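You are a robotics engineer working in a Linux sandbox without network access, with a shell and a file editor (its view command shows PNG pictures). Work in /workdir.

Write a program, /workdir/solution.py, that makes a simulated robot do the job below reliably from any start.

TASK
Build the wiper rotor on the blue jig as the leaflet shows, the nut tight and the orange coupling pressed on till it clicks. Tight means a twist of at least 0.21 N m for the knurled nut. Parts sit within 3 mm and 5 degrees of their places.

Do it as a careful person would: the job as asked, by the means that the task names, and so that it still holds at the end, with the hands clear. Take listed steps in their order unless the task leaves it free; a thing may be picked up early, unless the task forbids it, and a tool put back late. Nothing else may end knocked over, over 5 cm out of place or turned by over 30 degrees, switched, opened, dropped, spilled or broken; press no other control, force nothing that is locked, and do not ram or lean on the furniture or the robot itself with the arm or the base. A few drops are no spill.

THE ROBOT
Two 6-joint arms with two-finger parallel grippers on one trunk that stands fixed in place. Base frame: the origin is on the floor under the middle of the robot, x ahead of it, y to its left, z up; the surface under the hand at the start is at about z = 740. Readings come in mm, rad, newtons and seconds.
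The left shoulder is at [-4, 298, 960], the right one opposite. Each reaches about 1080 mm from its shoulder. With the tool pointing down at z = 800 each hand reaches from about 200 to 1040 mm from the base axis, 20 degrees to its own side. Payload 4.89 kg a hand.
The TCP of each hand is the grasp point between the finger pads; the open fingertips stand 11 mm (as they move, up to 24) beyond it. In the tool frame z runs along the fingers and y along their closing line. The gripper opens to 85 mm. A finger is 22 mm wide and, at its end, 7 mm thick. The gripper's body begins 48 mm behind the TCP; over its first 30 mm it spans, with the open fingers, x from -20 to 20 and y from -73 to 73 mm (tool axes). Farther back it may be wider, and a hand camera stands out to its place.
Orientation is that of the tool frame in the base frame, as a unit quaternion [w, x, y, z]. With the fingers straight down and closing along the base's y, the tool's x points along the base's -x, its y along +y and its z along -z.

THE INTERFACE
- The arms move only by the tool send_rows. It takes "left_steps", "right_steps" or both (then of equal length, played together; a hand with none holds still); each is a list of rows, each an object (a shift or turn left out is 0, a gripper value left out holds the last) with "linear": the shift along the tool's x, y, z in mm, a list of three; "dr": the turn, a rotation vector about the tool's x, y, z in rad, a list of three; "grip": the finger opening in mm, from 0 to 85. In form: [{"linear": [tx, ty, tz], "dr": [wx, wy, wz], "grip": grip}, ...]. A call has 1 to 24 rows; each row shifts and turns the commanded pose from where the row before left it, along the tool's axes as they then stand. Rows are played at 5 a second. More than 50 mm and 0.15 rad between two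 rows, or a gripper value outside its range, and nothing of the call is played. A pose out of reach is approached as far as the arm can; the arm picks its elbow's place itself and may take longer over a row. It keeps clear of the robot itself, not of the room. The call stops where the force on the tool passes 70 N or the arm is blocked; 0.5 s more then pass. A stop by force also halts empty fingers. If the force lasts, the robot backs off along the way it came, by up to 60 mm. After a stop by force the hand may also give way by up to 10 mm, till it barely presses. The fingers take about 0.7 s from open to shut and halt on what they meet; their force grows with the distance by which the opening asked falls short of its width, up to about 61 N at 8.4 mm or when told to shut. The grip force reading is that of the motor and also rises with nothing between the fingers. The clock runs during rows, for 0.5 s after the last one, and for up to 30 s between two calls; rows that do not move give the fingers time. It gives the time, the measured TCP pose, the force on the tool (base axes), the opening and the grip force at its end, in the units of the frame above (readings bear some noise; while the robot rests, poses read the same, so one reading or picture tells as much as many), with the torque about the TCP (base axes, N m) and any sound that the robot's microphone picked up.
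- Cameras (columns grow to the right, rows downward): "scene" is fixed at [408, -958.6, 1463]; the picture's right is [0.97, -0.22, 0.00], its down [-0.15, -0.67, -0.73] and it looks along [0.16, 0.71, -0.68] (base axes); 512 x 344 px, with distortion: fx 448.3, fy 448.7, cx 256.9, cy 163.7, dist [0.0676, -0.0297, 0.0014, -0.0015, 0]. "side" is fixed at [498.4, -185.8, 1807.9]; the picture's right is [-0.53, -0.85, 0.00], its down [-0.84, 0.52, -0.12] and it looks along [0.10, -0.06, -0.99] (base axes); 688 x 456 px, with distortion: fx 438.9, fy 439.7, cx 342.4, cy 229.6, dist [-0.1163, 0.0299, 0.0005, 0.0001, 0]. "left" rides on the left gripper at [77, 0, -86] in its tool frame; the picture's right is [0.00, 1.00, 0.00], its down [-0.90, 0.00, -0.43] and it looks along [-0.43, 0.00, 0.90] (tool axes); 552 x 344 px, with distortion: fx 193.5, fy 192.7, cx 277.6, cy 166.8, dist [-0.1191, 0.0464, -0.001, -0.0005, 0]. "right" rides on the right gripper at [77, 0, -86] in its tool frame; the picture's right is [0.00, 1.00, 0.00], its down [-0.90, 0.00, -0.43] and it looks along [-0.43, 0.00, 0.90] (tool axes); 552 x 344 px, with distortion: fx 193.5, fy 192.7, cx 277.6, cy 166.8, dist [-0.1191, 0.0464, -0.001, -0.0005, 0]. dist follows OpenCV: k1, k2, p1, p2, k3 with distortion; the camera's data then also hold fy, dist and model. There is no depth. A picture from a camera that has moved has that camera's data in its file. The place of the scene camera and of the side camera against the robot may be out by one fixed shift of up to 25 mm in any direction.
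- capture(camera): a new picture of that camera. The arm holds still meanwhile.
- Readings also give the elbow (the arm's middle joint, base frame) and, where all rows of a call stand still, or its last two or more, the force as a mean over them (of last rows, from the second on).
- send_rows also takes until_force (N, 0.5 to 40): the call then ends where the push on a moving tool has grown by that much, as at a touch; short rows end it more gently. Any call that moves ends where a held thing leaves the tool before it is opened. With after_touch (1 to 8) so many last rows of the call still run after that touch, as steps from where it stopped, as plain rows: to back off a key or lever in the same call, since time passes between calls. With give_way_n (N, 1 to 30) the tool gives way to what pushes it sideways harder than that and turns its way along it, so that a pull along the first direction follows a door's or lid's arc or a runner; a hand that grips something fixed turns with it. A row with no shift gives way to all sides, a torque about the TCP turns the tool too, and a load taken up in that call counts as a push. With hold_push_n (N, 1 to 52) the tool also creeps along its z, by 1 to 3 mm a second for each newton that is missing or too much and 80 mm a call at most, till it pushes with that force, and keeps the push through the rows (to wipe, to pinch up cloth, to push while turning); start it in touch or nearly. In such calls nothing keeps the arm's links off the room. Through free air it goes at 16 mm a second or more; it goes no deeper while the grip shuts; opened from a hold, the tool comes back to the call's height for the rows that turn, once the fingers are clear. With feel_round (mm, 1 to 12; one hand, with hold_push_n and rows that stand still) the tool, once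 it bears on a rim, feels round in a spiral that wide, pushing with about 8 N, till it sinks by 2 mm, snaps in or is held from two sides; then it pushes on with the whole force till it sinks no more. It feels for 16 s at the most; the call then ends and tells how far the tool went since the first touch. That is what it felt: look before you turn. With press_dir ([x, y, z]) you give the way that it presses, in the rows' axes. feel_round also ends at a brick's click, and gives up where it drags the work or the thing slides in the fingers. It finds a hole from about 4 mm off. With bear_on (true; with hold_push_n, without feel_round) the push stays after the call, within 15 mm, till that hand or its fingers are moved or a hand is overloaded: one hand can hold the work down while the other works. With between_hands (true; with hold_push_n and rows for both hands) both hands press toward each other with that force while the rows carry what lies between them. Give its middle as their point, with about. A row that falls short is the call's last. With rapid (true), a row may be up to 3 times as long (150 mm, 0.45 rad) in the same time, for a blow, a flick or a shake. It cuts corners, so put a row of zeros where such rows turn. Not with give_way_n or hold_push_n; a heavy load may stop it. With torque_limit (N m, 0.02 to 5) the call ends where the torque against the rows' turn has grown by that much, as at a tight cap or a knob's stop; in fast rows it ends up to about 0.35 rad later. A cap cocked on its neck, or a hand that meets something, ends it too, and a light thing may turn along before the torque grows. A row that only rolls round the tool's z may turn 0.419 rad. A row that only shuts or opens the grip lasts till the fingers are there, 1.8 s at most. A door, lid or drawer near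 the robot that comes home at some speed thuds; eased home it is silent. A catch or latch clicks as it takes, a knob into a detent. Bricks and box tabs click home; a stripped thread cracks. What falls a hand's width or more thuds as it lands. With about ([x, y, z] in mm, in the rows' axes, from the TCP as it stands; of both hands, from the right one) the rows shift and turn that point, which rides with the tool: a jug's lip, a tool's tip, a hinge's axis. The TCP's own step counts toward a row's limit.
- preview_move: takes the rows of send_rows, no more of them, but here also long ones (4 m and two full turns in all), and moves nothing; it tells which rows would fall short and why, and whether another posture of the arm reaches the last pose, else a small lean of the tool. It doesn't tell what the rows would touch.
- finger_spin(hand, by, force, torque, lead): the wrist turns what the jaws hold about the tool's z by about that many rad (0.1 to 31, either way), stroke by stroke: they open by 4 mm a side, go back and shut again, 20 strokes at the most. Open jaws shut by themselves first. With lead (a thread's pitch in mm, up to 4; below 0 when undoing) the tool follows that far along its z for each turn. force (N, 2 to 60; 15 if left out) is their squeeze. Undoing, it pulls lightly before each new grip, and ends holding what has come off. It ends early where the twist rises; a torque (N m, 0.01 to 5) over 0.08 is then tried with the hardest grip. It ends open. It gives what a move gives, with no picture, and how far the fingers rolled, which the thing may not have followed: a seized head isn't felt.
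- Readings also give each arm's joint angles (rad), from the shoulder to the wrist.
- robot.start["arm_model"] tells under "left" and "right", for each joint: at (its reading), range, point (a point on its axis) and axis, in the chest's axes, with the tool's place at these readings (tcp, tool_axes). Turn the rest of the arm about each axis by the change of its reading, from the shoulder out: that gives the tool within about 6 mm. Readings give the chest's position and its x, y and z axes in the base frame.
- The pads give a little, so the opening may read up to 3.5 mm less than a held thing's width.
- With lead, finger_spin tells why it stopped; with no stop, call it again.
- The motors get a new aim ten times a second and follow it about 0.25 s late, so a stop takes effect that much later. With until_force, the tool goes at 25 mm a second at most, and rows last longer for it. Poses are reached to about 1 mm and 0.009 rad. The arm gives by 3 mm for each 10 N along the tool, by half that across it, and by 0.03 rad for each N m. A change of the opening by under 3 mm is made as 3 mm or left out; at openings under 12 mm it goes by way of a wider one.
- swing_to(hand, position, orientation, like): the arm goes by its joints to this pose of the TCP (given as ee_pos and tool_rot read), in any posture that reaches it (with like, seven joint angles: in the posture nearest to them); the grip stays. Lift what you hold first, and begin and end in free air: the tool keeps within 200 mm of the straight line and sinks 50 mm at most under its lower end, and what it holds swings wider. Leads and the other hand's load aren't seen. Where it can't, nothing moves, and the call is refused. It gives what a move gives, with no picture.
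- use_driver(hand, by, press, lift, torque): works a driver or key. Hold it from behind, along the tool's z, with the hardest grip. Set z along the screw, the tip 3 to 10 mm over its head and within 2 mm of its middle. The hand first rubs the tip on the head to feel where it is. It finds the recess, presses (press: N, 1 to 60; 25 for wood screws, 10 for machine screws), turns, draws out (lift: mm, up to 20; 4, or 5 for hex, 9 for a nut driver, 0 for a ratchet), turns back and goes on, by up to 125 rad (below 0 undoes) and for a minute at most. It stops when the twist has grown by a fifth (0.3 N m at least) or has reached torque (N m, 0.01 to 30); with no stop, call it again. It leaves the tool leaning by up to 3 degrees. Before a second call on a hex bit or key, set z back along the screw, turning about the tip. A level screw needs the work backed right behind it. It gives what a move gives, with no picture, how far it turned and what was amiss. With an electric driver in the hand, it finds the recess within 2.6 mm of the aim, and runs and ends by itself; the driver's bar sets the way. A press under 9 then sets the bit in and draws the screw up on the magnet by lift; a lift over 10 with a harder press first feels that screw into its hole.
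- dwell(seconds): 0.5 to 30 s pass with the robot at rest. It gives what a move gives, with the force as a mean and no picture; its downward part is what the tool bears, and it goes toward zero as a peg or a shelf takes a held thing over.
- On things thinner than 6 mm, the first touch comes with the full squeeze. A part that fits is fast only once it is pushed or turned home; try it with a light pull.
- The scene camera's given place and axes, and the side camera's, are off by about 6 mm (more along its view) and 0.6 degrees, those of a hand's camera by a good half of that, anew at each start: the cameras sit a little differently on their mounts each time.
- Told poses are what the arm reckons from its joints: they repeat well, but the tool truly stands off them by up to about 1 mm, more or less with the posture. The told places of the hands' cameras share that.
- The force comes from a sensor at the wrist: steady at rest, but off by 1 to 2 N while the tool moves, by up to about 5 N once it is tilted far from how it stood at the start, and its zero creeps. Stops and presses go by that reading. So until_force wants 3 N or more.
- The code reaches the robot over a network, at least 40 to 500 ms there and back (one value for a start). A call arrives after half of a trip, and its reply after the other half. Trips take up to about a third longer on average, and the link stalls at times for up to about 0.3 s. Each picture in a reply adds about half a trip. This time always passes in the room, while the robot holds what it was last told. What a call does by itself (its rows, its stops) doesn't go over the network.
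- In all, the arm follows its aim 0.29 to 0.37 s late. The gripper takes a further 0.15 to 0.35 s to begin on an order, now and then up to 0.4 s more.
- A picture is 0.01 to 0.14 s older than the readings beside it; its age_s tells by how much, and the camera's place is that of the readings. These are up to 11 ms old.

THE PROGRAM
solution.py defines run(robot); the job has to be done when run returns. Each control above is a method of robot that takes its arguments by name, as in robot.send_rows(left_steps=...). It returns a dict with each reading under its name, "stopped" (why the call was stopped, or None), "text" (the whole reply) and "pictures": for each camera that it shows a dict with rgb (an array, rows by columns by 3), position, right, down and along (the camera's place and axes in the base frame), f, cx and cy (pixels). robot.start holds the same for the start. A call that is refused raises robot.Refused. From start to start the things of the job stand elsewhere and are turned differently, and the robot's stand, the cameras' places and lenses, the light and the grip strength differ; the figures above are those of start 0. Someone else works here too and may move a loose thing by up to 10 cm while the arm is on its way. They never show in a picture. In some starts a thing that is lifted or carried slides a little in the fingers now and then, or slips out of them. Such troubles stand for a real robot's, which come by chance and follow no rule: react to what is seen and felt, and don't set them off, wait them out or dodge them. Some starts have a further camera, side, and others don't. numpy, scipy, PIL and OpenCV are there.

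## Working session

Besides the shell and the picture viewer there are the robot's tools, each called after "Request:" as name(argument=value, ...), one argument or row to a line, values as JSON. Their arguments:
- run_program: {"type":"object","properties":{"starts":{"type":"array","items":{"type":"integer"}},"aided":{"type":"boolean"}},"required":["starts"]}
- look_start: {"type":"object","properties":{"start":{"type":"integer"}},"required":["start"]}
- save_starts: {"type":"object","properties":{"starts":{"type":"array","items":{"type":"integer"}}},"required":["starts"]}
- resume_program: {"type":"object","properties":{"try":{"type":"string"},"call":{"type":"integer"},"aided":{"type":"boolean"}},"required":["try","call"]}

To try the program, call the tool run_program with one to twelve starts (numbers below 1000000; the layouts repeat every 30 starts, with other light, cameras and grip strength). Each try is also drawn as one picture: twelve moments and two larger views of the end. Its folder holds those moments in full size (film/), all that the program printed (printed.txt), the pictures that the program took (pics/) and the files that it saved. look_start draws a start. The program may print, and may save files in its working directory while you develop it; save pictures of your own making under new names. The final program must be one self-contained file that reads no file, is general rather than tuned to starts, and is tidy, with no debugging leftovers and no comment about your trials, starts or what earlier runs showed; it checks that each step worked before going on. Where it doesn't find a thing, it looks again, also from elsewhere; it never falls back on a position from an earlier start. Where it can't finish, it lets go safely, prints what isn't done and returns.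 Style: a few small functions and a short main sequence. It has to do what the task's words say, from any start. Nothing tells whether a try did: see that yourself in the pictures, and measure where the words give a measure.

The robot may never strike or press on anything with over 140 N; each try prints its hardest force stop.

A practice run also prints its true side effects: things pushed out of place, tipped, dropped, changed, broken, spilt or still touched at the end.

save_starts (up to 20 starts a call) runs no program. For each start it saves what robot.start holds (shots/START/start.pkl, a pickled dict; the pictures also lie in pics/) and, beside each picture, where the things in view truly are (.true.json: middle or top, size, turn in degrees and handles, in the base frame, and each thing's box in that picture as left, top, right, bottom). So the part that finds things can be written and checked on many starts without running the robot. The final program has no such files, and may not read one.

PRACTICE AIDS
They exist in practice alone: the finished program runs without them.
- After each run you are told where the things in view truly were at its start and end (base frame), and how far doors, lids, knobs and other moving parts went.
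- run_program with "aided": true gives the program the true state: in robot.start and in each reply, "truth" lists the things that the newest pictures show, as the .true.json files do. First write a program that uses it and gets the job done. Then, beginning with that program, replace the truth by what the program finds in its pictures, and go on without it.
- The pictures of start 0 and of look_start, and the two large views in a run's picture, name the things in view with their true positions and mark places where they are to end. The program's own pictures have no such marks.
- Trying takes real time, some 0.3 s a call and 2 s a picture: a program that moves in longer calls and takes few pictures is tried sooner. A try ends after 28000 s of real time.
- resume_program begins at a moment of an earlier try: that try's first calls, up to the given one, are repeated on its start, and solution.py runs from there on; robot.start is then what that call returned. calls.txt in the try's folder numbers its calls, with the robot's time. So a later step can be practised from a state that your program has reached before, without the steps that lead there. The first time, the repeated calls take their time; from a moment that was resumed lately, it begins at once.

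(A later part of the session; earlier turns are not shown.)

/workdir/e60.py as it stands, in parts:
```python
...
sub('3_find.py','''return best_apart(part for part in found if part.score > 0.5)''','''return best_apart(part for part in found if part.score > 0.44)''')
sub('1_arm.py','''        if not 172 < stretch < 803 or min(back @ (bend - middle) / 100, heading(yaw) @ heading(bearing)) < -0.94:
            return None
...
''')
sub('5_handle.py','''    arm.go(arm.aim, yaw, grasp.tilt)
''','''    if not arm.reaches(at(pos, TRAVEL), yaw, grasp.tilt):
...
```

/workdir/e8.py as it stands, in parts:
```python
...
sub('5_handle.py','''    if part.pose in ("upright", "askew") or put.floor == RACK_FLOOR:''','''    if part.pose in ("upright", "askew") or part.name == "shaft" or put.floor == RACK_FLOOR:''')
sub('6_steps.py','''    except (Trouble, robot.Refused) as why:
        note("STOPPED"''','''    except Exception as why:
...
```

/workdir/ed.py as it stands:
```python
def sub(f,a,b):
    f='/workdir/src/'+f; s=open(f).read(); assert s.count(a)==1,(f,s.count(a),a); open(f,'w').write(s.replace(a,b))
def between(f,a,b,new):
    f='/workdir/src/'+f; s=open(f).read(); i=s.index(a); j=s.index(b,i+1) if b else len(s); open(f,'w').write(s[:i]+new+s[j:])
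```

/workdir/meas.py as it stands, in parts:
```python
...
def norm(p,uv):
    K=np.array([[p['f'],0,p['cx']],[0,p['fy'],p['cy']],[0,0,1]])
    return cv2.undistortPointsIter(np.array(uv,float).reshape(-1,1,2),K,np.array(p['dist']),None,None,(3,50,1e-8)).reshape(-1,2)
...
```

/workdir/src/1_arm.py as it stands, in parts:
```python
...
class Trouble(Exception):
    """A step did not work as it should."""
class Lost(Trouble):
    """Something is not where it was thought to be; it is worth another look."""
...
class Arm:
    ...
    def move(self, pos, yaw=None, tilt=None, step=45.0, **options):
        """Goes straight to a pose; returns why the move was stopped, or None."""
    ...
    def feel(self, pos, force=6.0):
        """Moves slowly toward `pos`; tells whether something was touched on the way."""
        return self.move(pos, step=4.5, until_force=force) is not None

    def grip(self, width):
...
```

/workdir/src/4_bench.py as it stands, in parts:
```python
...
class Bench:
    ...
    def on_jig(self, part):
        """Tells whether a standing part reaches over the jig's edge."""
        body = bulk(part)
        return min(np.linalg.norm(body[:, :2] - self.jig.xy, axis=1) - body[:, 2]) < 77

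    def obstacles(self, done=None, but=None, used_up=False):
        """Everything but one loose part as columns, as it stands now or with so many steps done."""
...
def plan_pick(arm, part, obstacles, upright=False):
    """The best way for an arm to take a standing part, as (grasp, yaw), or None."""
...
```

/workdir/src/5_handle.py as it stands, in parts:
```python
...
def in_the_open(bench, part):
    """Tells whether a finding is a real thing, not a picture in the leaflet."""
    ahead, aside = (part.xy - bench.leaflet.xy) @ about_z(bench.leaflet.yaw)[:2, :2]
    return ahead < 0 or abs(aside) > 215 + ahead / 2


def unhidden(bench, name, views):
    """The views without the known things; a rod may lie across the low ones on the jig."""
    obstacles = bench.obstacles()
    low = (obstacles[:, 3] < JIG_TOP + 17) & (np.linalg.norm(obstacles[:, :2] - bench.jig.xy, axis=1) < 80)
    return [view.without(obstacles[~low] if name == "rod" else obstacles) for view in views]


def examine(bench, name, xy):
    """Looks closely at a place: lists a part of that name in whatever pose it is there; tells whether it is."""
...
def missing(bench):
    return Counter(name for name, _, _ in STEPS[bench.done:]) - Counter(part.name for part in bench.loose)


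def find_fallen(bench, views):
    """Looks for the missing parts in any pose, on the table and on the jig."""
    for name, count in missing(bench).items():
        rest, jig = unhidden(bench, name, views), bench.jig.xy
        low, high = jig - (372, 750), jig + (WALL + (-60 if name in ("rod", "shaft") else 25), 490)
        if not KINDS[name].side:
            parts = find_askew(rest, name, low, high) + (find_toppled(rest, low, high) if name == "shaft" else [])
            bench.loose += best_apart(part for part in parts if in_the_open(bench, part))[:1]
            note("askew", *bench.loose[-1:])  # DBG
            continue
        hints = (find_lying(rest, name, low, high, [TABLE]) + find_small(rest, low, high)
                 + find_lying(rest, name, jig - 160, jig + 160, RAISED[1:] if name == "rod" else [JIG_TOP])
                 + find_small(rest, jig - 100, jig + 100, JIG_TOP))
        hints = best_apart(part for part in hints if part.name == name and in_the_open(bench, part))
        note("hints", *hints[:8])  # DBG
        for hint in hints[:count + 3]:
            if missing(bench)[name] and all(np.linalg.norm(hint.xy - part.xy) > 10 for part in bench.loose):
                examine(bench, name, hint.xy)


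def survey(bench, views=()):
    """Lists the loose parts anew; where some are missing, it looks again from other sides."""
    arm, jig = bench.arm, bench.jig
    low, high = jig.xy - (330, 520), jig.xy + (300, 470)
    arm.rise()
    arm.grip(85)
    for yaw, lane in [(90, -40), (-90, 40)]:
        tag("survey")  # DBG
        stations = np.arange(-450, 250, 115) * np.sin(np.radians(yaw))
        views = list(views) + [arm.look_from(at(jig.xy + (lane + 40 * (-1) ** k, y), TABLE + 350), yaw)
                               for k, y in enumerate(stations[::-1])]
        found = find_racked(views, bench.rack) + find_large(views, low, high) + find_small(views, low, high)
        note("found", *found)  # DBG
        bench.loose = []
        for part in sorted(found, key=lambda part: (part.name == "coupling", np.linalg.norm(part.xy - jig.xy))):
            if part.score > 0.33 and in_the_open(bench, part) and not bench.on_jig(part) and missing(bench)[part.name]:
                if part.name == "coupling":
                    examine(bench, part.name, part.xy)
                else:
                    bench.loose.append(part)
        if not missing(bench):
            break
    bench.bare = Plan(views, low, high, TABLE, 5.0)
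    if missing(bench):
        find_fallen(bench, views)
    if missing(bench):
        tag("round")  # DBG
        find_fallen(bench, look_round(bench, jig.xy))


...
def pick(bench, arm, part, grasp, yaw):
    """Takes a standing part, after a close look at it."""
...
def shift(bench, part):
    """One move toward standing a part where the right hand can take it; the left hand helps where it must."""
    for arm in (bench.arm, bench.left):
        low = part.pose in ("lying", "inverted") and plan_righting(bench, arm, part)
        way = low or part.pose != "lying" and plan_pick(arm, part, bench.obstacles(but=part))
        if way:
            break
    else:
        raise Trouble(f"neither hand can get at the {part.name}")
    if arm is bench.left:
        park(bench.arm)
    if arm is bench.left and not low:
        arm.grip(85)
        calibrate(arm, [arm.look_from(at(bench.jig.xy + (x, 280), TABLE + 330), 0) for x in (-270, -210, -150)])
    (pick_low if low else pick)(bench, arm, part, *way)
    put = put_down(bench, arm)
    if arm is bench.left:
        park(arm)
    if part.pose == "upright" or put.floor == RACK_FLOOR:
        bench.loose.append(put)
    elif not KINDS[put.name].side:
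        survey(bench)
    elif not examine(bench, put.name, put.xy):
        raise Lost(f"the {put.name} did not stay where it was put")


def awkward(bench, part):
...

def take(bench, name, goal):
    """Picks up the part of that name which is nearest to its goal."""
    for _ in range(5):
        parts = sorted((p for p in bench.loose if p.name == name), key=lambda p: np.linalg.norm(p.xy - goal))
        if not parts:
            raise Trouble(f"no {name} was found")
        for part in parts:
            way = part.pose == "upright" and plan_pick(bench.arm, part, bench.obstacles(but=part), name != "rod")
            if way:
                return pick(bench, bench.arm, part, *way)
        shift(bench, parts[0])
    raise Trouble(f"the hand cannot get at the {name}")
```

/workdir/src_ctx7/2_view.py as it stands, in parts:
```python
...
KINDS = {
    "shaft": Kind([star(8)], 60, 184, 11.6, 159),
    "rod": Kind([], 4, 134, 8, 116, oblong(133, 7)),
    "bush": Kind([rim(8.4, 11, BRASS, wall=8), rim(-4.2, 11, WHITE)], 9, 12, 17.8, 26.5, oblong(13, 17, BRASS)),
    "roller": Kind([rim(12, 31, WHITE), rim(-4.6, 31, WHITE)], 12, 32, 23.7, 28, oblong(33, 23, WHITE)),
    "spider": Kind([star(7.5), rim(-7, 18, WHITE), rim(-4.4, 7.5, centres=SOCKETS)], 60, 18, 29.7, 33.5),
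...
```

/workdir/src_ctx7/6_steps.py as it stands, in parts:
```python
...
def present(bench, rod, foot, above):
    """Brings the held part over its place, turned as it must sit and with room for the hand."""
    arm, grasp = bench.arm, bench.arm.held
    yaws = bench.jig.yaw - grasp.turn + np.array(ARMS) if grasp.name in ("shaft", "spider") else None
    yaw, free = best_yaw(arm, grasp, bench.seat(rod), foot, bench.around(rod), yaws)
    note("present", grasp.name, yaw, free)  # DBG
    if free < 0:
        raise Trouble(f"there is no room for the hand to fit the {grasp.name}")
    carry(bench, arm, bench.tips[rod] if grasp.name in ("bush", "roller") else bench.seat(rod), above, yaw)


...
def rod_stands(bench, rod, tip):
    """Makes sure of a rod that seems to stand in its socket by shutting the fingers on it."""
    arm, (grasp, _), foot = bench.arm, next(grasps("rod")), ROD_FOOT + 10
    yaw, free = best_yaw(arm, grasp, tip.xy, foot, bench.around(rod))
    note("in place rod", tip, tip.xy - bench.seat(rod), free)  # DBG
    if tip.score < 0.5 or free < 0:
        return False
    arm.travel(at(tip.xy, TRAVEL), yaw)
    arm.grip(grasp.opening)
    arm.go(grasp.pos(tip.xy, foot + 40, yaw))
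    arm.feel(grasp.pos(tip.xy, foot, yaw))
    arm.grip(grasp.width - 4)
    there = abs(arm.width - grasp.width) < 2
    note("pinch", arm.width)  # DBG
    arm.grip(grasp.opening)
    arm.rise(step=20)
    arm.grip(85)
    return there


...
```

```bash
cd /workdir && python3 - <<'E'
from ed import *
sub('1_arm.py','''        """Moves slowly toward `pos`; tells whether something was touched on the way."""
        return self.move(pos, step=4.5, until_force=force) is not None
''','''        """Moves slowly toward `pos`; tells whether something was touched.  An early touch is tried twice."""
        why = self.move(pos, step=4.5, until_force=force)
        if why and np.linalg.norm(self.pos - pos) > 9:
            why = self.move(pos, step=4.5, until_force=force)
        return why is not None
''')
between('5_handle.py','''        bench.loose = []
''','''        if not missing(bench):
            break
''','''        list_parts(bench, found)
''')
sub('5_handle.py','''def survey(bench, views=()):''','''def list_parts(bench, found):
    """Keeps the findings that are needed and can be real: the large first, then the nearest to the jig."""
    def rank(part):
        return KINDS[part.name].radius < 50, part.name == "coupling", np.linalg.norm(part.xy - bench.jig.xy)

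    bench.loose = []
    for part in sorted(found, key=rank):
        real = part.score > 0.33 and in_the_open(bench, part) and not bench.on_jig(part)
        if real and missing(bench)[part.name] and unlisted(bench, part):
            if part.name == "coupling":
                examine(bench, part.name, part.xy)
            else:
                bench.loose.append(part)


def survey(bench, views=()):''')
sub('5_handle.py','''def unhidden(bench''','''def unlisted(bench, part):
    return all(np.linalg.norm(part.xy - other.xy) > 11 for other in bench.loose)


def unhidden(bench''')
sub('5_handle.py','''and all(np.linalg.norm(hint.xy - part.xy) > 10 for part in bench.loose):''','''and unlisted(bench, hint):''')
sub('5_handle.py','''    """One move toward standing a part where the right hand can take it; the left hand helps where it must."""''','''    """One move toward standing a part where the right hand can take it; tells whether either hand got at it."""''')
sub('5_handle.py','''        raise Trouble(f"neither hand can get at the {part.name}")''','''        return False''')
sub('5_handle.py','''        raise Lost(f"the {put.name} did not stay where it was put")
''','''        raise Lost(f"the {put.name} did not stay where it was put")
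    return True
''')
between('5_handle.py','''def take(bench''','''    raise Trouble(f"the hand cannot get at the {name}")''','''def take(bench, name, goal):
    """Picks up the part of that name which is nearest to its goal; where it is hemmed in, a neighbour is shifted."""
    for _ in range(6):
        parts = sorted((p for p in bench.loose if p.name == name), key=lambda p: np.linalg.norm(p.xy - goal))
        if not parts:
            raise Lost(f"no {name} is to be seen")
        for part in parts:
            way = part.pose == "upright" and plan_pick(bench.arm, part, bench.obstacles(but=part), name != "rod")
            if way:
                return pick(bench, bench.arm, part, *way)
        neighbours = sorted(bench.loose, key=lambda p: np.linalg.norm(p.xy - parts[0].xy))[1:4]
        if not any(shift(bench, part) for part in parts + [p for p in neighbours if p.name != "rod"]):
            break
''')
sub('5_handle.py','''    raise Trouble(f"the hand cannot get at the {name}")''','''    raise Lost(f"neither hand can get at the {name}")''')
sub('6_steps.py','''raise Trouble(f"there is no room for the hand to fit''','''raise Lost(f"there is no room for the hand to fit''')
E
cat ed.py; sed -n '/^def list_parts/,/^def prepare/p;/^def make_room/,$p' src/5_handle.py; ./build.sh
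```

```text
def sub(f,a,b):
    f='/workdir/src/'+f; s=open(f).read(); assert s.count(a)==1,(f,s.count(a),a); open(f,'w').write(s.replace(a,b))
def between(f,a,b,new):
    f='/workdir/src/'+f; s=open(f).read(); i=s.index(a); j=s.index(b,i+1) if b else len(s); open(f,'w').write(s[:i]+new+s[j:])
def list_parts(bench, found):
    """Keeps the findings that are needed and can be real: the large first, then the nearest to the jig."""
    def rank(part):
        return KINDS[part.name].radius < 50, part.name == "coupling", np.linalg.norm(part.xy - bench.jig.xy)

    bench.loose = []
    for part in sorted(found, key=rank):
        real = part.score > 0.33 and in_the_open(bench, part) and not bench.on_jig(part)
        if real and missing(bench)[part.name] and unlisted(bench, part):
            if part.name == "coupling":
                examine(bench, part.name, part.xy)
            else:
                bench.loose.append(part)


def survey(bench, views=()):
    """Lists the loose parts anew; where some are missing, it looks again from other sides."""
    arm, jig = bench.arm, bench.jig
    low, high = jig.xy - (330, 520), jig.xy + (300, 470)
    arm.rise()
    arm.grip(85)
    for yaw, lane in [(90, -40), (-90, 40)]:
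        tag("survey")  # DBG
        stations = np.arange(-450, 250, 115) * np.sin(np.radians(yaw))
        views = list(views) + [arm.look_from(at(jig.xy + (lane + 40 * (-1) ** k, y), TABLE + 350), yaw)
                               for k, y in enumerate(stations[::-1])]
        found = find_racked(views, bench.rack) + find_large(views, low, high) + find_small(views, low, high)
        note("found", *found)  # DBG
        list_parts(bench, found)
        if not missing(bench):
            break
    bench.bare = Plan(views, low, high, TABLE, 5.0)
    if missing(bench):
        find_fallen(bench, views)
    if missing(bench):
        tag("round")  # DBG
        find_fallen(bench, look_round(bench, jig.xy))


def prepare(bench):
def make_room(bench):
    """Stands up what has fallen, and shifts the parts that stand awkwardly."""
    for _ in range(5):
        parts = [part for part in bench.loose if awkward(bench, part)]
        for part in sorted(parts, key=lambda part: part.pose == "upright"):
            if part in bench.loose and awkward(bench, part):
                shift(bench, part)


def take(bench, name, goal):
    """Picks up the part of that name which is nearest to its goal; where it is hemmed in, a neighbour is shifted."""
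    for _ in range(6):
        parts = sorted((p for p in bench.loose if p.name == name), key=lambda p: np.linalg.norm(p.xy - goal))
        if not parts:
            raise Lost(f"no {name} is to be seen")
        for part in parts:
            way = part.pose == "upright" and plan_pick(bench.arm, part, bench.obstacles(but=part), name != "rod")
            if way:
                return pick(bench, bench.arm, part, *way)
        neighbours = sorted(bench.loose, key=lambda p: np.linalg.norm(p.xy - parts[0].xy))[1:4]
        if not any(shift(bench, part) for part in parts + [p for p in neighbours if p.name != "rod"]):
            break
    raise Lost(f"neither hand can get at the {name}")
```

Request:
run_program(
  starts=[219,220,221,222,223,224,225,226,227,228,229],
)

```text
start 219: the program ran to its end; ended at 1172 s after 691 calls; force stops 0; side effects: none; picture: runs/034_start219/film.png
truly, at the start (base frame, mm): rotor shaft middle [567.0, -50.0, 832.0], turned 124.0 degrees; guide rod middle [815.0, -155.0, 811.0], turned -90.0 degrees; thrust bush middle [767.0, -198.0, 746.0], turned 120.0 degrees; wiper roller middle [743.0, -348.0, 756.0], turned 11.0 degrees; wiper roller middle [681.0, -364.0, 756.0], turned 109.0 degrees; wiper roller middle [622.0, -351.0, 756.0], turned -63.0 degrees; guide rod middle [815.0, -200.0, 811.0], turned -90.0 degrees; thrust bush middle [650.0, -295.0, 746.0], turned 132.0 degrees; wiper roller middle [754.0, -476.0, 756.0], turned -106.0 degrees; wiper roller middle [847.0, -579.0, 756.0], turned 167.0 degrees; wiper roller middle [731.0, -299.0, 756.0], turned -18.0 degrees; guide rod middle [815.0, -245.0, 811.0], turned -90.0 degrees; thrust bush middle [640.0, -424.0, 746.0], turned 37.0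 degrees; wiper roller middle [823.0, -357.0, 756.0], turned 124.0 degrees; wiper roller middle [642.0, -546.0, 756.0], turned 122.0 degrees; wiper roller middle [584.0, -536.0, 756.0], turned 111.0 degrees
truly, at the end (base frame, mm): rotor shaft middle [669.0, -210.0, 842.0], turned 149.0 degrees; guide rod middle [651.0, -158.0, 821.0], turned -123.0 degrees; thrust bush middle [651.0, -158.0, 772.0], turned -164.0 degrees; wiper roller middle [723.0, -200.0, 826.0], turned 34.0 degrees; wiper roller middle [650.0, -242.0, 794.0], turned 20.0 degrees; wiper roller middle [651.0, -158.0, 794.0], turned 48.0 degrees; guide rod middle [723.0, -200.0, 821.0], turned -132.0 degrees; thrust bush middle [723.0, -200.0, 772.0], turned 61.0 degrees; wiper roller middle [651.0, -241.0, 826.0], turned 169.0 degrees; wiper roller middle [650.0, -241.0, 858.0], turned -148.0 degrees; wiper roller middle [723.0, -200.0, 794.0], turned -89.0 degrees; guide rod middle [651.0, -241.0, 821.0], turned -68.0 degrees; thrust bush middle [650.0, -241.0, 772.0], turned -63.0 degrees; wiper roller middle [652.0, -158.0, 826.0], turned -128.0 degrees; wiper roller middle [722.0, -200.0, 858.0], turned 151.0 degrees; wiper roller middle [651.0, -157.0, 858.0], turned 117.0 degrees
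The rotor is built, the nut is tight and the coupling has clicked.

start 220: the program ran to its end; ended at 1263 s after 688 calls; force stops 0; side effects: none; picture: runs/034_start220/film.png
truly, at the start (base frame, mm): rotor shaft middle [477.0, -241.0, 832.0], turned -23.0 degrees; guide rod middle [815.0, -155.0, 811.0], turned -90.0 degrees; thrust bush middle [598.0, -379.0, 746.0], turned 147.0 degrees; wiper roller middle [779.0, -508.0, 756.0], turned 23.0 degrees; wiper roller middle [576.0, -268.0, 756.0], turned 62.0 degrees; wiper roller middle [739.0, -354.0, 756.0], turned -122.0 degrees; guide rod middle [815.0, -200.0, 811.0], turned -90.0 degrees; thrust bush middle [628.0, -67.0, 746.0], turned -22.0 degrees; wiper roller middle [579.0, -122.0, 756.0], turned -62.0 degrees; wiper roller middle [573.0, -214.0, 756.0], turned -78.0 degrees; wiper roller middle [653.0, -419.0, 756.0], turned 125.0 degrees; guide rod middle [815.0, -245.0, 811.0], turned -90.0 degrees; thrust bush middle [767.0, -54.0, 746.0], turned 127.0 degrees; wiper roller middle [810.0, -398.0, 756.0], turned 125.0 degrees; wiper roller middle [616.0, -498.0, 756.0], turned 132.0 degrees; wiper roller middle [603.0, -339.0, 756.0], turned 175.0 degrees
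truly, at the end (base frame, mm): rotor shaft middle [669.0, -189.0, 842.0], turned 30.0 degrees; guide rod middle [651.0, -158.0, 821.0], turned -118.0 degrees; thrust bush middle [651.0, -241.0, 772.0], turned 121.0 degrees; wiper roller middle [651.0, -242.0, 858.0], turned 61.0 degrees; wiper roller middle [651.0, -241.0, 794.0], turned -34.0 degrees; wiper roller middle [723.0, -200.0, 826.0], turned -90.0 degrees; guide rod middle [723.0, -200.0, 821.0], turned -128.0 degrees; thrust bush middle [651.0, -158.0, 772.0], turned 49.0 degrees; wiper roller middle [651.0, -159.0, 794.0], turned 23.0 degrees; wiper roller middle [722.0, -200.0, 794.0], turned -58.0 degrees; wiper roller middle [651.0, -241.0, 826.0], turned 40.0 degrees; guide rod middle [651.0, -241.0, 821.0], turned -68.0 degrees; thrust bush middle [723.0, -200.0, 772.0], turned 123.0 degrees; wiper roller middle [723.0, -199.0, 858.0], turned 140.0 degrees; wiper roller middle [650.0, -158.0, 858.0], turned 132.0 degrees; wiper roller middle [652.0, -158.0, 826.0], turned -79.0 degrees
The rotor is built, the nut is tight and the coupling has clicked.

start 221: the program ran to its end; ended at 1332 s after 715 calls; force stops 0; side effects: none; picture: runs/034_start221/film.png
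truly, at the start (base frame, mm): rotor shaft middle [405.0, 12.0, 832.0], turned 66.0 degrees; guide rod middle [715.0, -255.0, 811.0], turned -90.0 degrees; thrust bush middle [702.0, -178.0, 746.0], turned -41.0 degrees; wiper roller middle [360.0, -311.0, 756.0], turned -67.0 degrees; wiper roller middle [615.0, -525.0, 756.0], turned 138.0 degrees; wiper roller middle [358.0, -408.0, 756.0], turned 66.0 degrees; guide rod middle [715.0, -300.0, 811.0], turned -90.0 degrees; thrust bush middle [504.0, -518.0, 746.0], turned 11.0 degrees; wiper roller middle [445.0, -263.0, 756.0], turned 23.0 degrees; wiper roller middle [446.0, -536.0, 756.0], turned 167.0 degrees; wiper roller middle [499.0, -577.0, 756.0], turned 154.0 degrees; guide rod middle [715.0, -345.0, 811.0], turned -90.0 degrees; thrust bush middle [629.0, -442.0, 746.0], turned 144.0 degrees; wiper roller middle [579.0, -646.0, 756.0], turned -22.0 degrees; wiper roller middle [572.0, -395.0, 756.0], turned -48.0 degrees; wiper roller middle [719.0, -464.0, 756.0], turned 119.0 degrees
truly, at the end (base frame, mm): rotor shaft middle [569.0, -289.0, 842.0], turned 29.0 degrees; guide rod middle [552.0, -258.0, 821.0], turned -115.0 degrees; thrust bush middle [552.0, -257.0, 772.0], turned 66.0 degrees; wiper roller middle [552.0, -257.0, 826.0], turned 40.0 degrees; wiper roller middle [551.0, -341.0, 794.0], turned 70.0 degrees; wiper roller middle [550.0, -341.0, 826.0], turned -10.0 degrees; guide rod middle [623.0, -301.0, 821.0], turned -47.0 degrees; thrust bush middle [551.0, -341.0, 772.0], turned -46.0 degrees; wiper roller middle [552.0, -257.0, 794.0], turned 96.0 degrees; wiper roller middle [622.0, -301.0, 858.0], turned -158.0 degrees; wiper roller middle [552.0, -258.0, 858.0],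 turned 171.0 degrees; guide rod middle [550.0, -341.0, 821.0], turned -58.0 degrees; thrust bush middle [623.0, -301.0, 772.0], turned 148.0 degrees; wiper roller middle [549.0, -341.0, 858.0], turned 37.0 degrees; wiper roller middle [623.0, -301.0, 794.0], turned -162.0 degrees; wiper roller middle [623.0, -301.0, 826.0], turned 113.0 degrees
It seems that the roller is no longer where it was; looking again.
The rotor is built, the nut is tight and the coupling has clicked.

start 222: the program ran to its end; ended at 1215 s after 715 calls; force stops 0; side effects: none; picture: runs/034_start222/film.png
truly, at the start (base frame, mm): rotor shaft middle [566.0, -28.0, 832.0], turned 178.0 degrees; guide rod middle [765.0, -155.0, 811.0], turned -90.0 degrees; thrust bush middle [667.0, -315.0, 746.0], turned -81.0 degrees; wiper roller middle [450.0, -140.0, 756.0], turned 129.0 degrees; wiper roller middle [604.0, -450.0, 756.0], turned -139.0 degrees; wiper roller middle [532.0, -507.0, 756.0], turned -169.0 degrees; guide rod middle [765.0, -200.0, 811.0], turned -90.0 degrees; thrust bush middle [705.0, -81.0, 746.0], turned -178.0 degrees; wiper roller middle [522.0, -210.0, 756.0], turned 23.0 degrees; wiper roller middle [534.0, -258.0, 756.0], turned -4.0 degrees; wiper roller middle [712.0, -604.0, 756.0], turned -128.0 degrees; guide rod middle [765.0, -245.0, 811.0], turned -90.0 degrees; thrust bush middle [708.0, -301.0, 746.0], turned 179.0 degrees; wiper roller middle [541.0, -108.0, 756.0], turned -98.0 degrees; wiper roller middle [543.0, -436.0, 756.0], turned 2.0 degrees; wiper roller middle [583.0, -311.0, 756.0], turned 98.0 degrees
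truly, at the end (base frame, mm): rotor shaft middle [619.0, -210.0, 842.0], turned 150.0 degrees; guide rod middle [601.0, -158.0, 821.0], turned -121.0 degrees; thrust bush middle [602.0, -242.0, 772.0], turned -133.0 degrees; wiper roller middle [601.0, -158.0, 826.0], turned -156.0 degrees; wiper roller middle [672.0, -199.0, 858.0], turned -116.0 degrees; wiper roller middle [600.0, -159.0, 858.0], turned -160.0 degrees; guide rod middle [673.0, -199.0, 821.0], turned -130.0 degrees; thrust bush middle [600.0, -158.0, 772.0], turned -99.0 degrees; wiper roller middle [673.0, -200.0, 826.0], turned 32.0 degrees; wiper roller middle [601.0, -241.0, 794.0], turned -151.0 degrees; wiper roller middle [602.0, -242.0, 858.0], turned -75.0 degrees; guide rod middle [601.0, -242.0, 821.0], turned -63.0 degrees; thrust bush middle [673.0, -199.0, 772.0], turned -159.0 degrees; wiper roller middle [601.0, -158.0, 794.0], turned -24.0 degrees; wiper roller middle [601.0, -241.0, 826.0], turned -82.0 degrees; wiper roller middle [673.0, -199.0, 794.0], turned 97.0 degrees
It seems that the spider slipped out of the fingers; looking again.
The rotor is built, the nut is tight and the coupling has clicked.

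start 223: the program ran to its end; ended at 1374 s after 779 calls; force stops 0; side effects: none; picture: runs/034_start223/film.png
truly, at the start (base frame, mm): rotor shaft middle [425.0, -97.0, 832.0], turned -117.0 degrees; guide rod middle [815.0, -155.0, 811.0], turned -90.0 degrees; thrust bush middle [750.0, -435.0, 746.0], turned 75.0 degrees; wiper roller middle [634.0, -116.0, 756.0], turned 88.0 degrees; wiper roller middle [685.0, -378.0, 756.0], turned -16.0 degrees; wiper roller middle [808.0, -398.0, 756.0], turned -107.0 degrees; guide rod middle [815.0, -200.0, 811.0], turned -90.0 degrees; thrust bush middle [768.0, -208.0, 746.0], turned -20.0 degrees; wiper roller middle [631.0, -477.0, 756.0], turned 161.0 degrees; wiper roller middle [748.0, -329.0, 756.0], turned -177.0 degrees; wiper roller middle [534.0, -480.0, 756.0], turned 79.0 degrees; guide rod middle [815.0, -245.0, 811.0], turned -90.0 degrees; thrust bush middle [763.0, -369.0, 746.0], turned 165.0 degrees; wiper roller middle [433.0, -284.0, 756.0], turned 107.0 degrees; wiper roller middle [721.0, -623.0, 756.0], turned -126.0 degrees; wiper roller middle [710.0, -515.0, 756.0], turned 77.0 degrees
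truly, at the end (base frame, mm): rotor shaft middle [687.0, -199.0, 842.0], turned -89.0 degrees; guide rod middle [650.0, -159.0, 821.0], turned -120.0 degrees; thrust bush middle [652.0, -242.0, 772.0], turned -10.0 degrees; wiper roller middle [649.0, -159.0, 794.0], turned -121.0 degrees; wiper roller middle [652.0, -242.0, 794.0], turned -113.0 degrees; wiper roller middle [723.0, -198.0, 826.0], turned -81.0 degrees; guide rod middle [723.0, -198.0, 821.0], turned -127.0 degrees; thrust bush middle [723.0, -199.0, 772.0], turned 1.0 degrees; wiper roller middle [653.0, -242.0, 826.0], turned 86.0 degrees; wiper roller middle [724.0, -198.0, 794.0], turned -149.0 degrees; wiper roller middle [650.0, -158.0, 858.0], turned 80.0 degrees; guide rod middle [652.0, -242.0, 821.0], turned -67.0 degrees; thrust bush middle [650.0, -159.0, 772.0], turned -76.0 degrees; wiper roller middle [650.0, -159.0, 826.0], turned -158.0 degrees; wiper roller middle [653.0, -243.0, 858.0], turned -74.0 degrees; wiper roller middle [723.0, -198.0, 858.0], turned 108.0 degrees
It seems that the fingers did not close on the disc; looking again.
The rotor is built, the nut is tight and the coupling has clicked.

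start 224: the program ran to its end; ended at 1143 s after 672 calls; force stops 0; side effects: none; picture: runs/034_start224/film.png
truly, at the start (base frame, mm): rotor shaft middle [360.0, -231.0, 832.0], turned 24.0 degrees; guide rod middle [715.0, -205.0, 811.0], turned -90.0 degrees; thrust bush middle [437.0, -354.0, 746.0], turned 115.0 degrees; wiper roller middle [519.0, -496.0, 756.0], turned -68.0 degrees; wiper roller middle [563.0, -357.0, 756.0], turned -48.0 degrees; wiper roller middle [617.0, -526.0, 756.0], turned 66.0 degrees; guide rod middle [715.0, -250.0, 811.0], turned -90.0 degrees; thrust bush middle [610.0, -434.0, 746.0], turned 133.0 degrees; wiper roller middle [489.0, -354.0, 756.0], turned -157.0 degrees; wiper roller middle [383.0, -443.0, 756.0], turned -15.0 degrees; wiper roller middle [461.0, -218.0, 756.0], turned 84.0 degrees; guide rod middle [715.0, -295.0, 811.0], turned -90.0 degrees; thrust bush middle [480.0, -301.0, 746.0], turned 85.0 degrees; wiper roller middle [651.0, -336.0, 756.0], turned 15.0 degrees; wiper roller middle [469.0, -586.0, 756.0], turned 84.0 degrees; wiper roller middle [667.0, -507.0, 756.0], turned 56.0 degrees
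truly, at the end (base frame, mm): rotor shaft middle [569.0, -240.0, 842.0], turned 31.0 degrees; guide rod middle [550.0, -209.0, 821.0], turned -118.0 degrees; thrust bush middle [550.0, -209.0, 772.0], turned -137.0 degrees; wiper roller middle [552.0, -293.0, 826.0], turned -141.0 degrees; wiper roller middle [551.0, -292.0, 794.0], turned 145.0 degrees; wiper roller middle [550.0, -210.0, 858.0], turned 68.0 degrees; guide rod middle [623.0, -249.0, 821.0], turned -138.0 degrees; thrust bush middle [552.0, -292.0, 772.0], turned 49.0 degrees; wiper roller middle [622.0, -250.0, 826.0], turned -126.0 degrees; wiper roller middle [550.0, -210.0, 826.0], turned 115.0 degrees; wiper roller middle [550.0, -209.0, 794.0], turned 169.0 degrees; guide rod middle [552.0, -292.0, 821.0], turned -65.0 degrees; thrust bush middle [623.0, -250.0, 772.0], turned 108.0 degrees; wiper roller middle [622.0, -249.0, 794.0], turned 81.0 degrees; wiper roller middle [552.0, -293.0, 858.0], turned 145.0 degrees; wiper roller middle [623.0, -250.0, 858.0], turned 79.0 degrees
The rotor is built, the nut is tight and the coupling has clicked.

start 225: the program ran to its end; ended at 640 s after 420 calls; force stops 0; side effects: none; picture: runs/034_start225/film.png
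truly, at the start (base frame, mm): rotor shaft middle [625.0, -58.0, 832.0], turned -56.0 degrees; guide rod middle [815.0, -155.0, 811.0], turned -90.0 degrees; thrust bush middle [606.0, -485.0, 746.0], turned 136.0 degrees; wiper roller middle [678.0, -439.0, 756.0], turned 90.0 degrees; wiper roller middle [449.0, -311.0, 756.0], turned -93.0 degrees; wiper roller middle [724.0, -340.0, 756.0], turned 87.0 degrees; guide rod middle [815.0, -200.0, 811.0], turned -90.0 degrees; thrust bush middle [695.0, -399.0, 746.0], turned 53.0 degrees; wiper roller middle [691.0, -520.0, 756.0], turned 138.0 degrees; wiper roller middle [679.0, -308.0, 756.0], turned 129.0 degrees; wiper roller middle [600.0, -387.0, 756.0], turned -172.0 degrees; guide rod middle [815.0, -245.0, 811.0], turned -90.0 degrees; thrust bush middle [863.0, -459.0, 746.0], turned -34.0 degrees; wiper roller middle [579.0, -338.0, 756.0], turned 94.0 degrees; wiper roller middle [751.0, -453.0, 756.0], turned -36.0 degrees; wiper roller middle [465.0, -415.0, 756.0], turned 131.0 degrees
truly, at the end (base frame, mm): rotor shaft middle [688.0, -200.0, 842.0], turned -90.0 degrees; guide rod middle [649.0, -153.0, 821.0], turned -123.0 degrees; thrust bush middle [606.0, -485.0, 746.0], turned 136.0 degrees; wiper roller middle [678.0, -439.0, 756.0], turned 90.0 degrees; wiper roller middle [449.0, -311.0, 756.0], turned -93.0 degrees; wiper roller middle [724.0, -340.0, 756.0], turned 87.0 degrees; guide rod middle [718.0, -201.0, 821.0], turned -124.0 degrees; thrust bush middle [716.0, -384.0, 749.0], turned -91.0 degrees; wiper roller middle [691.0, -520.0, 756.0], turned 138.0 degrees; wiper roller middle [679.0, -308.0, 756.0], turned 129.0 degrees; wiper roller middle [600.0, -387.0, 756.0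], turned -172.0 degrees; guide rod middle [652.0, -241.0, 821.0], turned -67.0 degrees; thrust bush middle [863.0, -459.0, 746.0], turned -34.0 degrees; wiper roller middle [579.0, -338.0, 756.0], turned 94.0 degrees; wiper roller middle [751.0, -453.0, 756.0], turned -36.0 degrees; wiper roller middle [465.0, -415.0, 756.0], turned 131.0 degrees
The bush is not in its place; looking again.
It seems that the hand did not get to its place; looking again.
It seems that the hand did not get to its place; looking again.
It seems that the hand did not get to its place; looking again.
It seems that the hand did not get to its place; looking again.
It seems that the hand did not get to its place; looking again.
It seems that the hand did not get to its place; looking again.
It seems that the hand did not get to its place; looking again.
It seems that the hand did not get to its place; looking again.
It seems that the hand did not get to its place; looking again.
Stopped: the bush could not be fitted.  Not done: bush, bush, bush, roller, roller, roller, roller, roller, roller, roller, roller, roller, spider, disc, nut, coupling
While clearing up, the hand did not get to its place.
While clearing up, the hand did not get to its place.

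start 226: the program ran to its end; ended at 1433 s after 852 calls; force stops 0; side effects: none; picture: runs/034_start226/film.png
truly, at the start (base frame, mm): rotor shaft middle [656.0, -1.0, 832.0], turned 110.0 degrees; guide rod middle [865.0, -155.0, 811.0], turned -90.0 degrees; thrust bush middle [643.0, -381.0, 746.0], turned 155.0 degrees; wiper roller middle [725.0, -530.0, 756.0], turned 115.0 degrees; wiper roller middle [469.0, -423.0, 756.0], turned -176.0 degrees; wiper roller middle [855.0, -522.0, 756.0], turned -109.0 degrees; guide rod middle [865.0, -200.0, 811.0], turned -90.0 degrees; thrust bush middle [600.0, -141.0, 746.0], turned -30.0 degrees; wiper roller middle [564.0, -244.0, 756.0], turned 170.0 degrees; wiper roller middle [703.0, -304.0, 756.0], turned 160.0 degrees; wiper roller middle [745.0, -474.0, 756.0], turned -106.0 degrees; guide rod middle [865.0, -245.0, 811.0], turned -90.0 degrees; thrust bush middle [844.0, -349.0, 746.0], turned -177.0 degrees; wiper roller middle [660.0, -449.0, 756.0], turned -12.0 degrees; wiper roller middle [612.0, -469.0, 756.0], turned -48.0 degrees; wiper roller middle [714.0, -355.0, 756.0], turned -28.0 degrees
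truly, at the end (base frame, mm): rotor shaft middle [719.0, -210.0, 842.0], turned 151.0 degrees; guide rod middle [700.0, -159.0, 821.0], turned -122.0 degrees; thrust bush middle [702.0, -242.0, 772.0], turned 79.0 degrees; wiper roller middle [703.0, -243.0, 858.0], turned 160.0 degrees; wiper roller middle [699.0, -159.0, 858.0], turned -175.0 degrees; wiper roller middle [772.0, -199.0, 858.0], turned -85.0 degrees; guide rod middle [773.0, -199.0, 821.0], turned -128.0 degrees; thrust bush middle [700.0, -159.0, 772.0], turned 50.0 degrees; wiper roller middle [701.0, -159.0, 794.0], turned -92.0 degrees; wiper roller middle [773.0, -200.0, 794.0], turned 132.0 degrees; wiper roller middle [700.0, -159.0, 826.0], turned 8.0 degrees; guide rod middle [702.0, -242.0, 821.0], turned -65.0 degrees; thrust bush middle [772.0, -200.0, 772.0], turned -136.0 degrees; wiper roller middle [772.0, -199.0, 826.0], turned 9.0 degrees; wiper roller middle [702.0, -243.0, 826.0], turned -121.0 degrees; wiper roller middle [702.0, -241.0, 794.0], turned -109.0 degrees
It seems that the roller slipped out of the fingers; looking again.
It seems that the nut slipped out of the fingers; looking again.
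The rotor is built, the nut is tight and the coupling has clicked.

start 227: the program ran to its end; ended at 1146 s after 698 calls; force stops 0; side effects: none; picture: runs/034_start227/film.png
truly, at the start (base frame, mm): rotor shaft middle [508.0, -73.0, 832.0], turned -174.0 degrees; guide rod middle [765.0, -155.0, 811.0], turned -90.0 degrees; thrust bush middle [420.0, -296.0, 746.0], turned 130.0 degrees; wiper roller middle [702.0, -389.0, 756.0], turned 110.0 degrees; wiper roller middle [733.0, -495.0, 756.0], turned 117.0 degrees; wiper roller middle [453.0, -433.0, 756.0], turned 36.0 degrees; guide rod middle [765.0, -200.0, 811.0], turned -90.0 degrees; thrust bush middle [496.0, -368.0, 746.0], turned 68.0 degrees; wiper roller middle [639.0, -405.0, 756.0], turned 70.0 degrees; wiper roller middle [391.0, -359.0, 756.0], turned 167.0 degrees; wiper roller middle [707.0, -325.0, 756.0], turned 104.0 degrees; guide rod middle [765.0, -245.0, 811.0], turned -90.0 degrees; thrust bush middle [550.0, -275.0, 746.0], turned 154.0 degrees; wiper roller middle [482.0, -549.0, 756.0], turned 73.0 degrees; wiper roller middle [518.0, -176.0, 756.0], turned -3.0 degrees; wiper roller middle [644.0, -346.0, 756.0], turned 55.0 degrees
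truly, at the end (base frame, mm): rotor shaft middle [619.0, -210.0, 842.0], turned 149.0 degrees; guide rod middle [602.0, -158.0, 821.0], turned -122.0 degrees; thrust bush middle [601.0, -158.0, 772.0], turned -113.0 degrees; wiper roller middle [673.0, -200.0, 826.0], turned 140.0 degrees; wiper roller middle [673.0, -200.0, 858.0], turned 140.0 degrees; wiper roller middle [601.0, -158.0, 858.0], turned 35.0 degrees; guide rod middle [673.0, -200.0, 821.0], turned -130.0 degrees; thrust bush middle [601.0, -241.0, 772.0], turned -25.0 degrees; wiper roller middle [601.0, -158.0, 826.0], turned -180.0 degrees; wiper roller middle [601.0, -241.0, 826.0], turned 86.0 degrees; wiper roller middle [674.0, -200.0, 794.0], turned 128.0 degrees; guide rod middle [600.0, -241.0, 821.0], turned -67.0 degrees; thrust bush middle [673.0, -200.0, 772.0], turned -74.0 degrees; wiper roller middle [601.0, -242.0, 858.0], turned 133.0 degrees; wiper roller middle [601.0, -158.0, 794.0], turned 76.0 degrees; wiper roller middle [601.0, -241.0, 794.0], turned -32.0 degrees
The disc is not in its place; looking again.
The rotor is built, the nut is tight and the coupling has clicked.

start 228: the program ran to its end; ended at 1197 s after 735 calls; force stops 0; side effects: none; picture: runs/034_start228/film.png
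truly, at the start (base frame, mm): rotor shaft middle [645.0, 47.0, 832.0], turned -115.0 degrees; guide rod middle [865.0, -155.0, 811.0], turned -90.0 degrees; thrust bush middle [682.0, -351.0, 746.0], turned 115.0 degrees; wiper roller middle [693.0, -397.0, 756.0], turned -14.0 degrees; wiper roller middle [805.0, -273.0, 756.0], turned -21.0 degrees; wiper roller middle [605.0, -267.0, 756.0], turned -100.0 degrees; guide rod middle [865.0, -200.0, 811.0], turned -90.0 degrees; thrust bush middle [607.0, -166.0, 746.0], turned -62.0 degrees; wiper roller middle [461.0, -449.0, 756.0], turned -50.0 degrees; wiper roller middle [535.0, -345.0, 756.0], turned 163.0 degrees; wiper roller middle [804.0, -329.0, 756.0], turned -117.0 degrees; guide rod middle [865.0, -245.0, 811.0], turned -90.0 degrees; thrust bush middle [664.0, -51.0, 746.0], turned -45.0 degrees; wiper roller middle [721.0, -88.0, 756.0], turned 8.0 degrees; wiper roller middle [567.0, -501.0, 756.0], turned -55.0 degrees; wiper roller middle [866.0, -343.0, 756.0], turned -88.0 degrees
truly, at the end (base frame, mm): rotor shaft middle [737.0, -200.0, 842.0], turned -90.0 degrees; guide rod middle [700.0, -159.0, 821.0], turned -123.0 degrees; thrust bush middle [702.0, -242.0, 772.0], turned 78.0 degrees; wiper roller middle [700.0, -159.0, 826.0], turned 90.0 degrees; wiper roller middle [773.0, -200.0, 794.0], turned -107.0 degrees; wiper roller middle [703.0, -242.0, 794.0], turned 162.0 degrees; guide rod middle [773.0, -200.0, 821.0], turned -123.0 degrees; thrust bush middle [773.0, -200.0, 772.0], turned -51.0 degrees; wiper roller middle [703.0, -243.0, 858.0], turned -3.0 degrees; wiper roller middle [773.0, -199.0, 858.0], turned 178.0 degrees; wiper roller middle [773.0, -199.0, 826.0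], turned -91.0 degrees; guide rod middle [702.0, -242.0, 821.0], turned -67.0 degrees; thrust bush middle [701.0, -159.0, 772.0], turned 18.0 degrees; wiper roller middle [701.0, -159.0, 794.0], turned 85.0 degrees; wiper roller middle [699.0, -159.0, 858.0], turned -54.0 degrees; wiper roller middle [702.0, -243.0, 826.0], turned -173.0 degrees
It seems that the roller is no longer where it was; looking again.
The rotor is built, the nut is tight and the coupling has clicked.

start 229: the program ran to its end; ended at 1342 s after 666 calls; force stops 0; side effects: none; picture: runs/034_start229/film.png
truly, at the start (base frame, mm): rotor shaft middle [714.0, -126.0, 832.0], turned 4.0 degrees; guide rod middle [865.0, -255.0, 811.0], turned -90.0 degrees; thrust bush middle [556.0, -275.0, 746.0], turned 0.0 degrees; wiper roller middle [531.0, -231.0, 756.0], turned 53.0 degrees; wiper roller middle [622.0, -344.0, 756.0], turned -90.0 degrees; wiper roller middle [707.0, -409.0, 756.0], turned 27.0 degrees; guide rod middle [865.0, -300.0, 811.0], turned -90.0 degrees; thrust bush middle [489.0, -426.0, 746.0], turned 167.0 degrees; wiper roller middle [600.0, -203.0, 756.0], turned 115.0 degrees; wiper roller middle [708.0, -507.0, 756.0], turned 25.0 degrees; wiper roller middle [710.0, -688.0, 756.0], turned 178.0 degrees; guide rod middle [865.0, -345.0, 811.0], turned -90.0 degrees; thrust bush middle [751.0, -414.0, 746.0], turned -176.0 degrees; wiper roller middle [817.0, -492.0, 756.0], turned 164.0 degrees; wiper roller middle [741.0, -558.0, 756.0], turned -176.0 degrees; wiper roller middle [655.0, -498.0, 756.0], turned 105.0 degrees
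truly, at the end (base frame, mm): rotor shaft middle [719.0, -289.0, 842.0], turned 29.0 degrees; guide rod middle [702.0, -258.0, 821.0], turned -116.0 degrees; thrust bush middle [702.0, -258.0, 772.0], turned 118.0 degrees; wiper roller middle [701.0, -258.0, 826.0], turned 143.0 degrees; wiper roller middle [700.0, -341.0, 794.0], turned 170.0 degrees; wiper roller middle [773.0, -301.0, 794.0], turned -58.0 degrees; guide rod middle [773.0, -301.0, 821.0], turned -49.0 degrees; thrust bush middle [701.0, -341.0, 772.0], turned 108.0 degrees; wiper roller middle [701.0, -257.0, 794.0], turned -167.0 degrees; wiper roller middle [773.0, -300.0, 858.0], turned 47.0 degrees; wiper roller middle [701.0, -341.0, 858.0], turned -129.0 degrees; guide rod middle [701.0, -341.0, 821.0], turned -58.0 degrees; thrust bush middle [773.0, -300.0, 772.0], turned 11.0 degrees; wiper roller middle [773.0, -300.0, 826.0], turned 155.0 degrees; wiper roller middle [702.0, -258.0, 858.0], turned -175.0 degrees; wiper roller middle [702.0, -342.0, 826.0], turned 33.0 degrees
The rotor is built, the nut is tight and the coupling has clicked.
```

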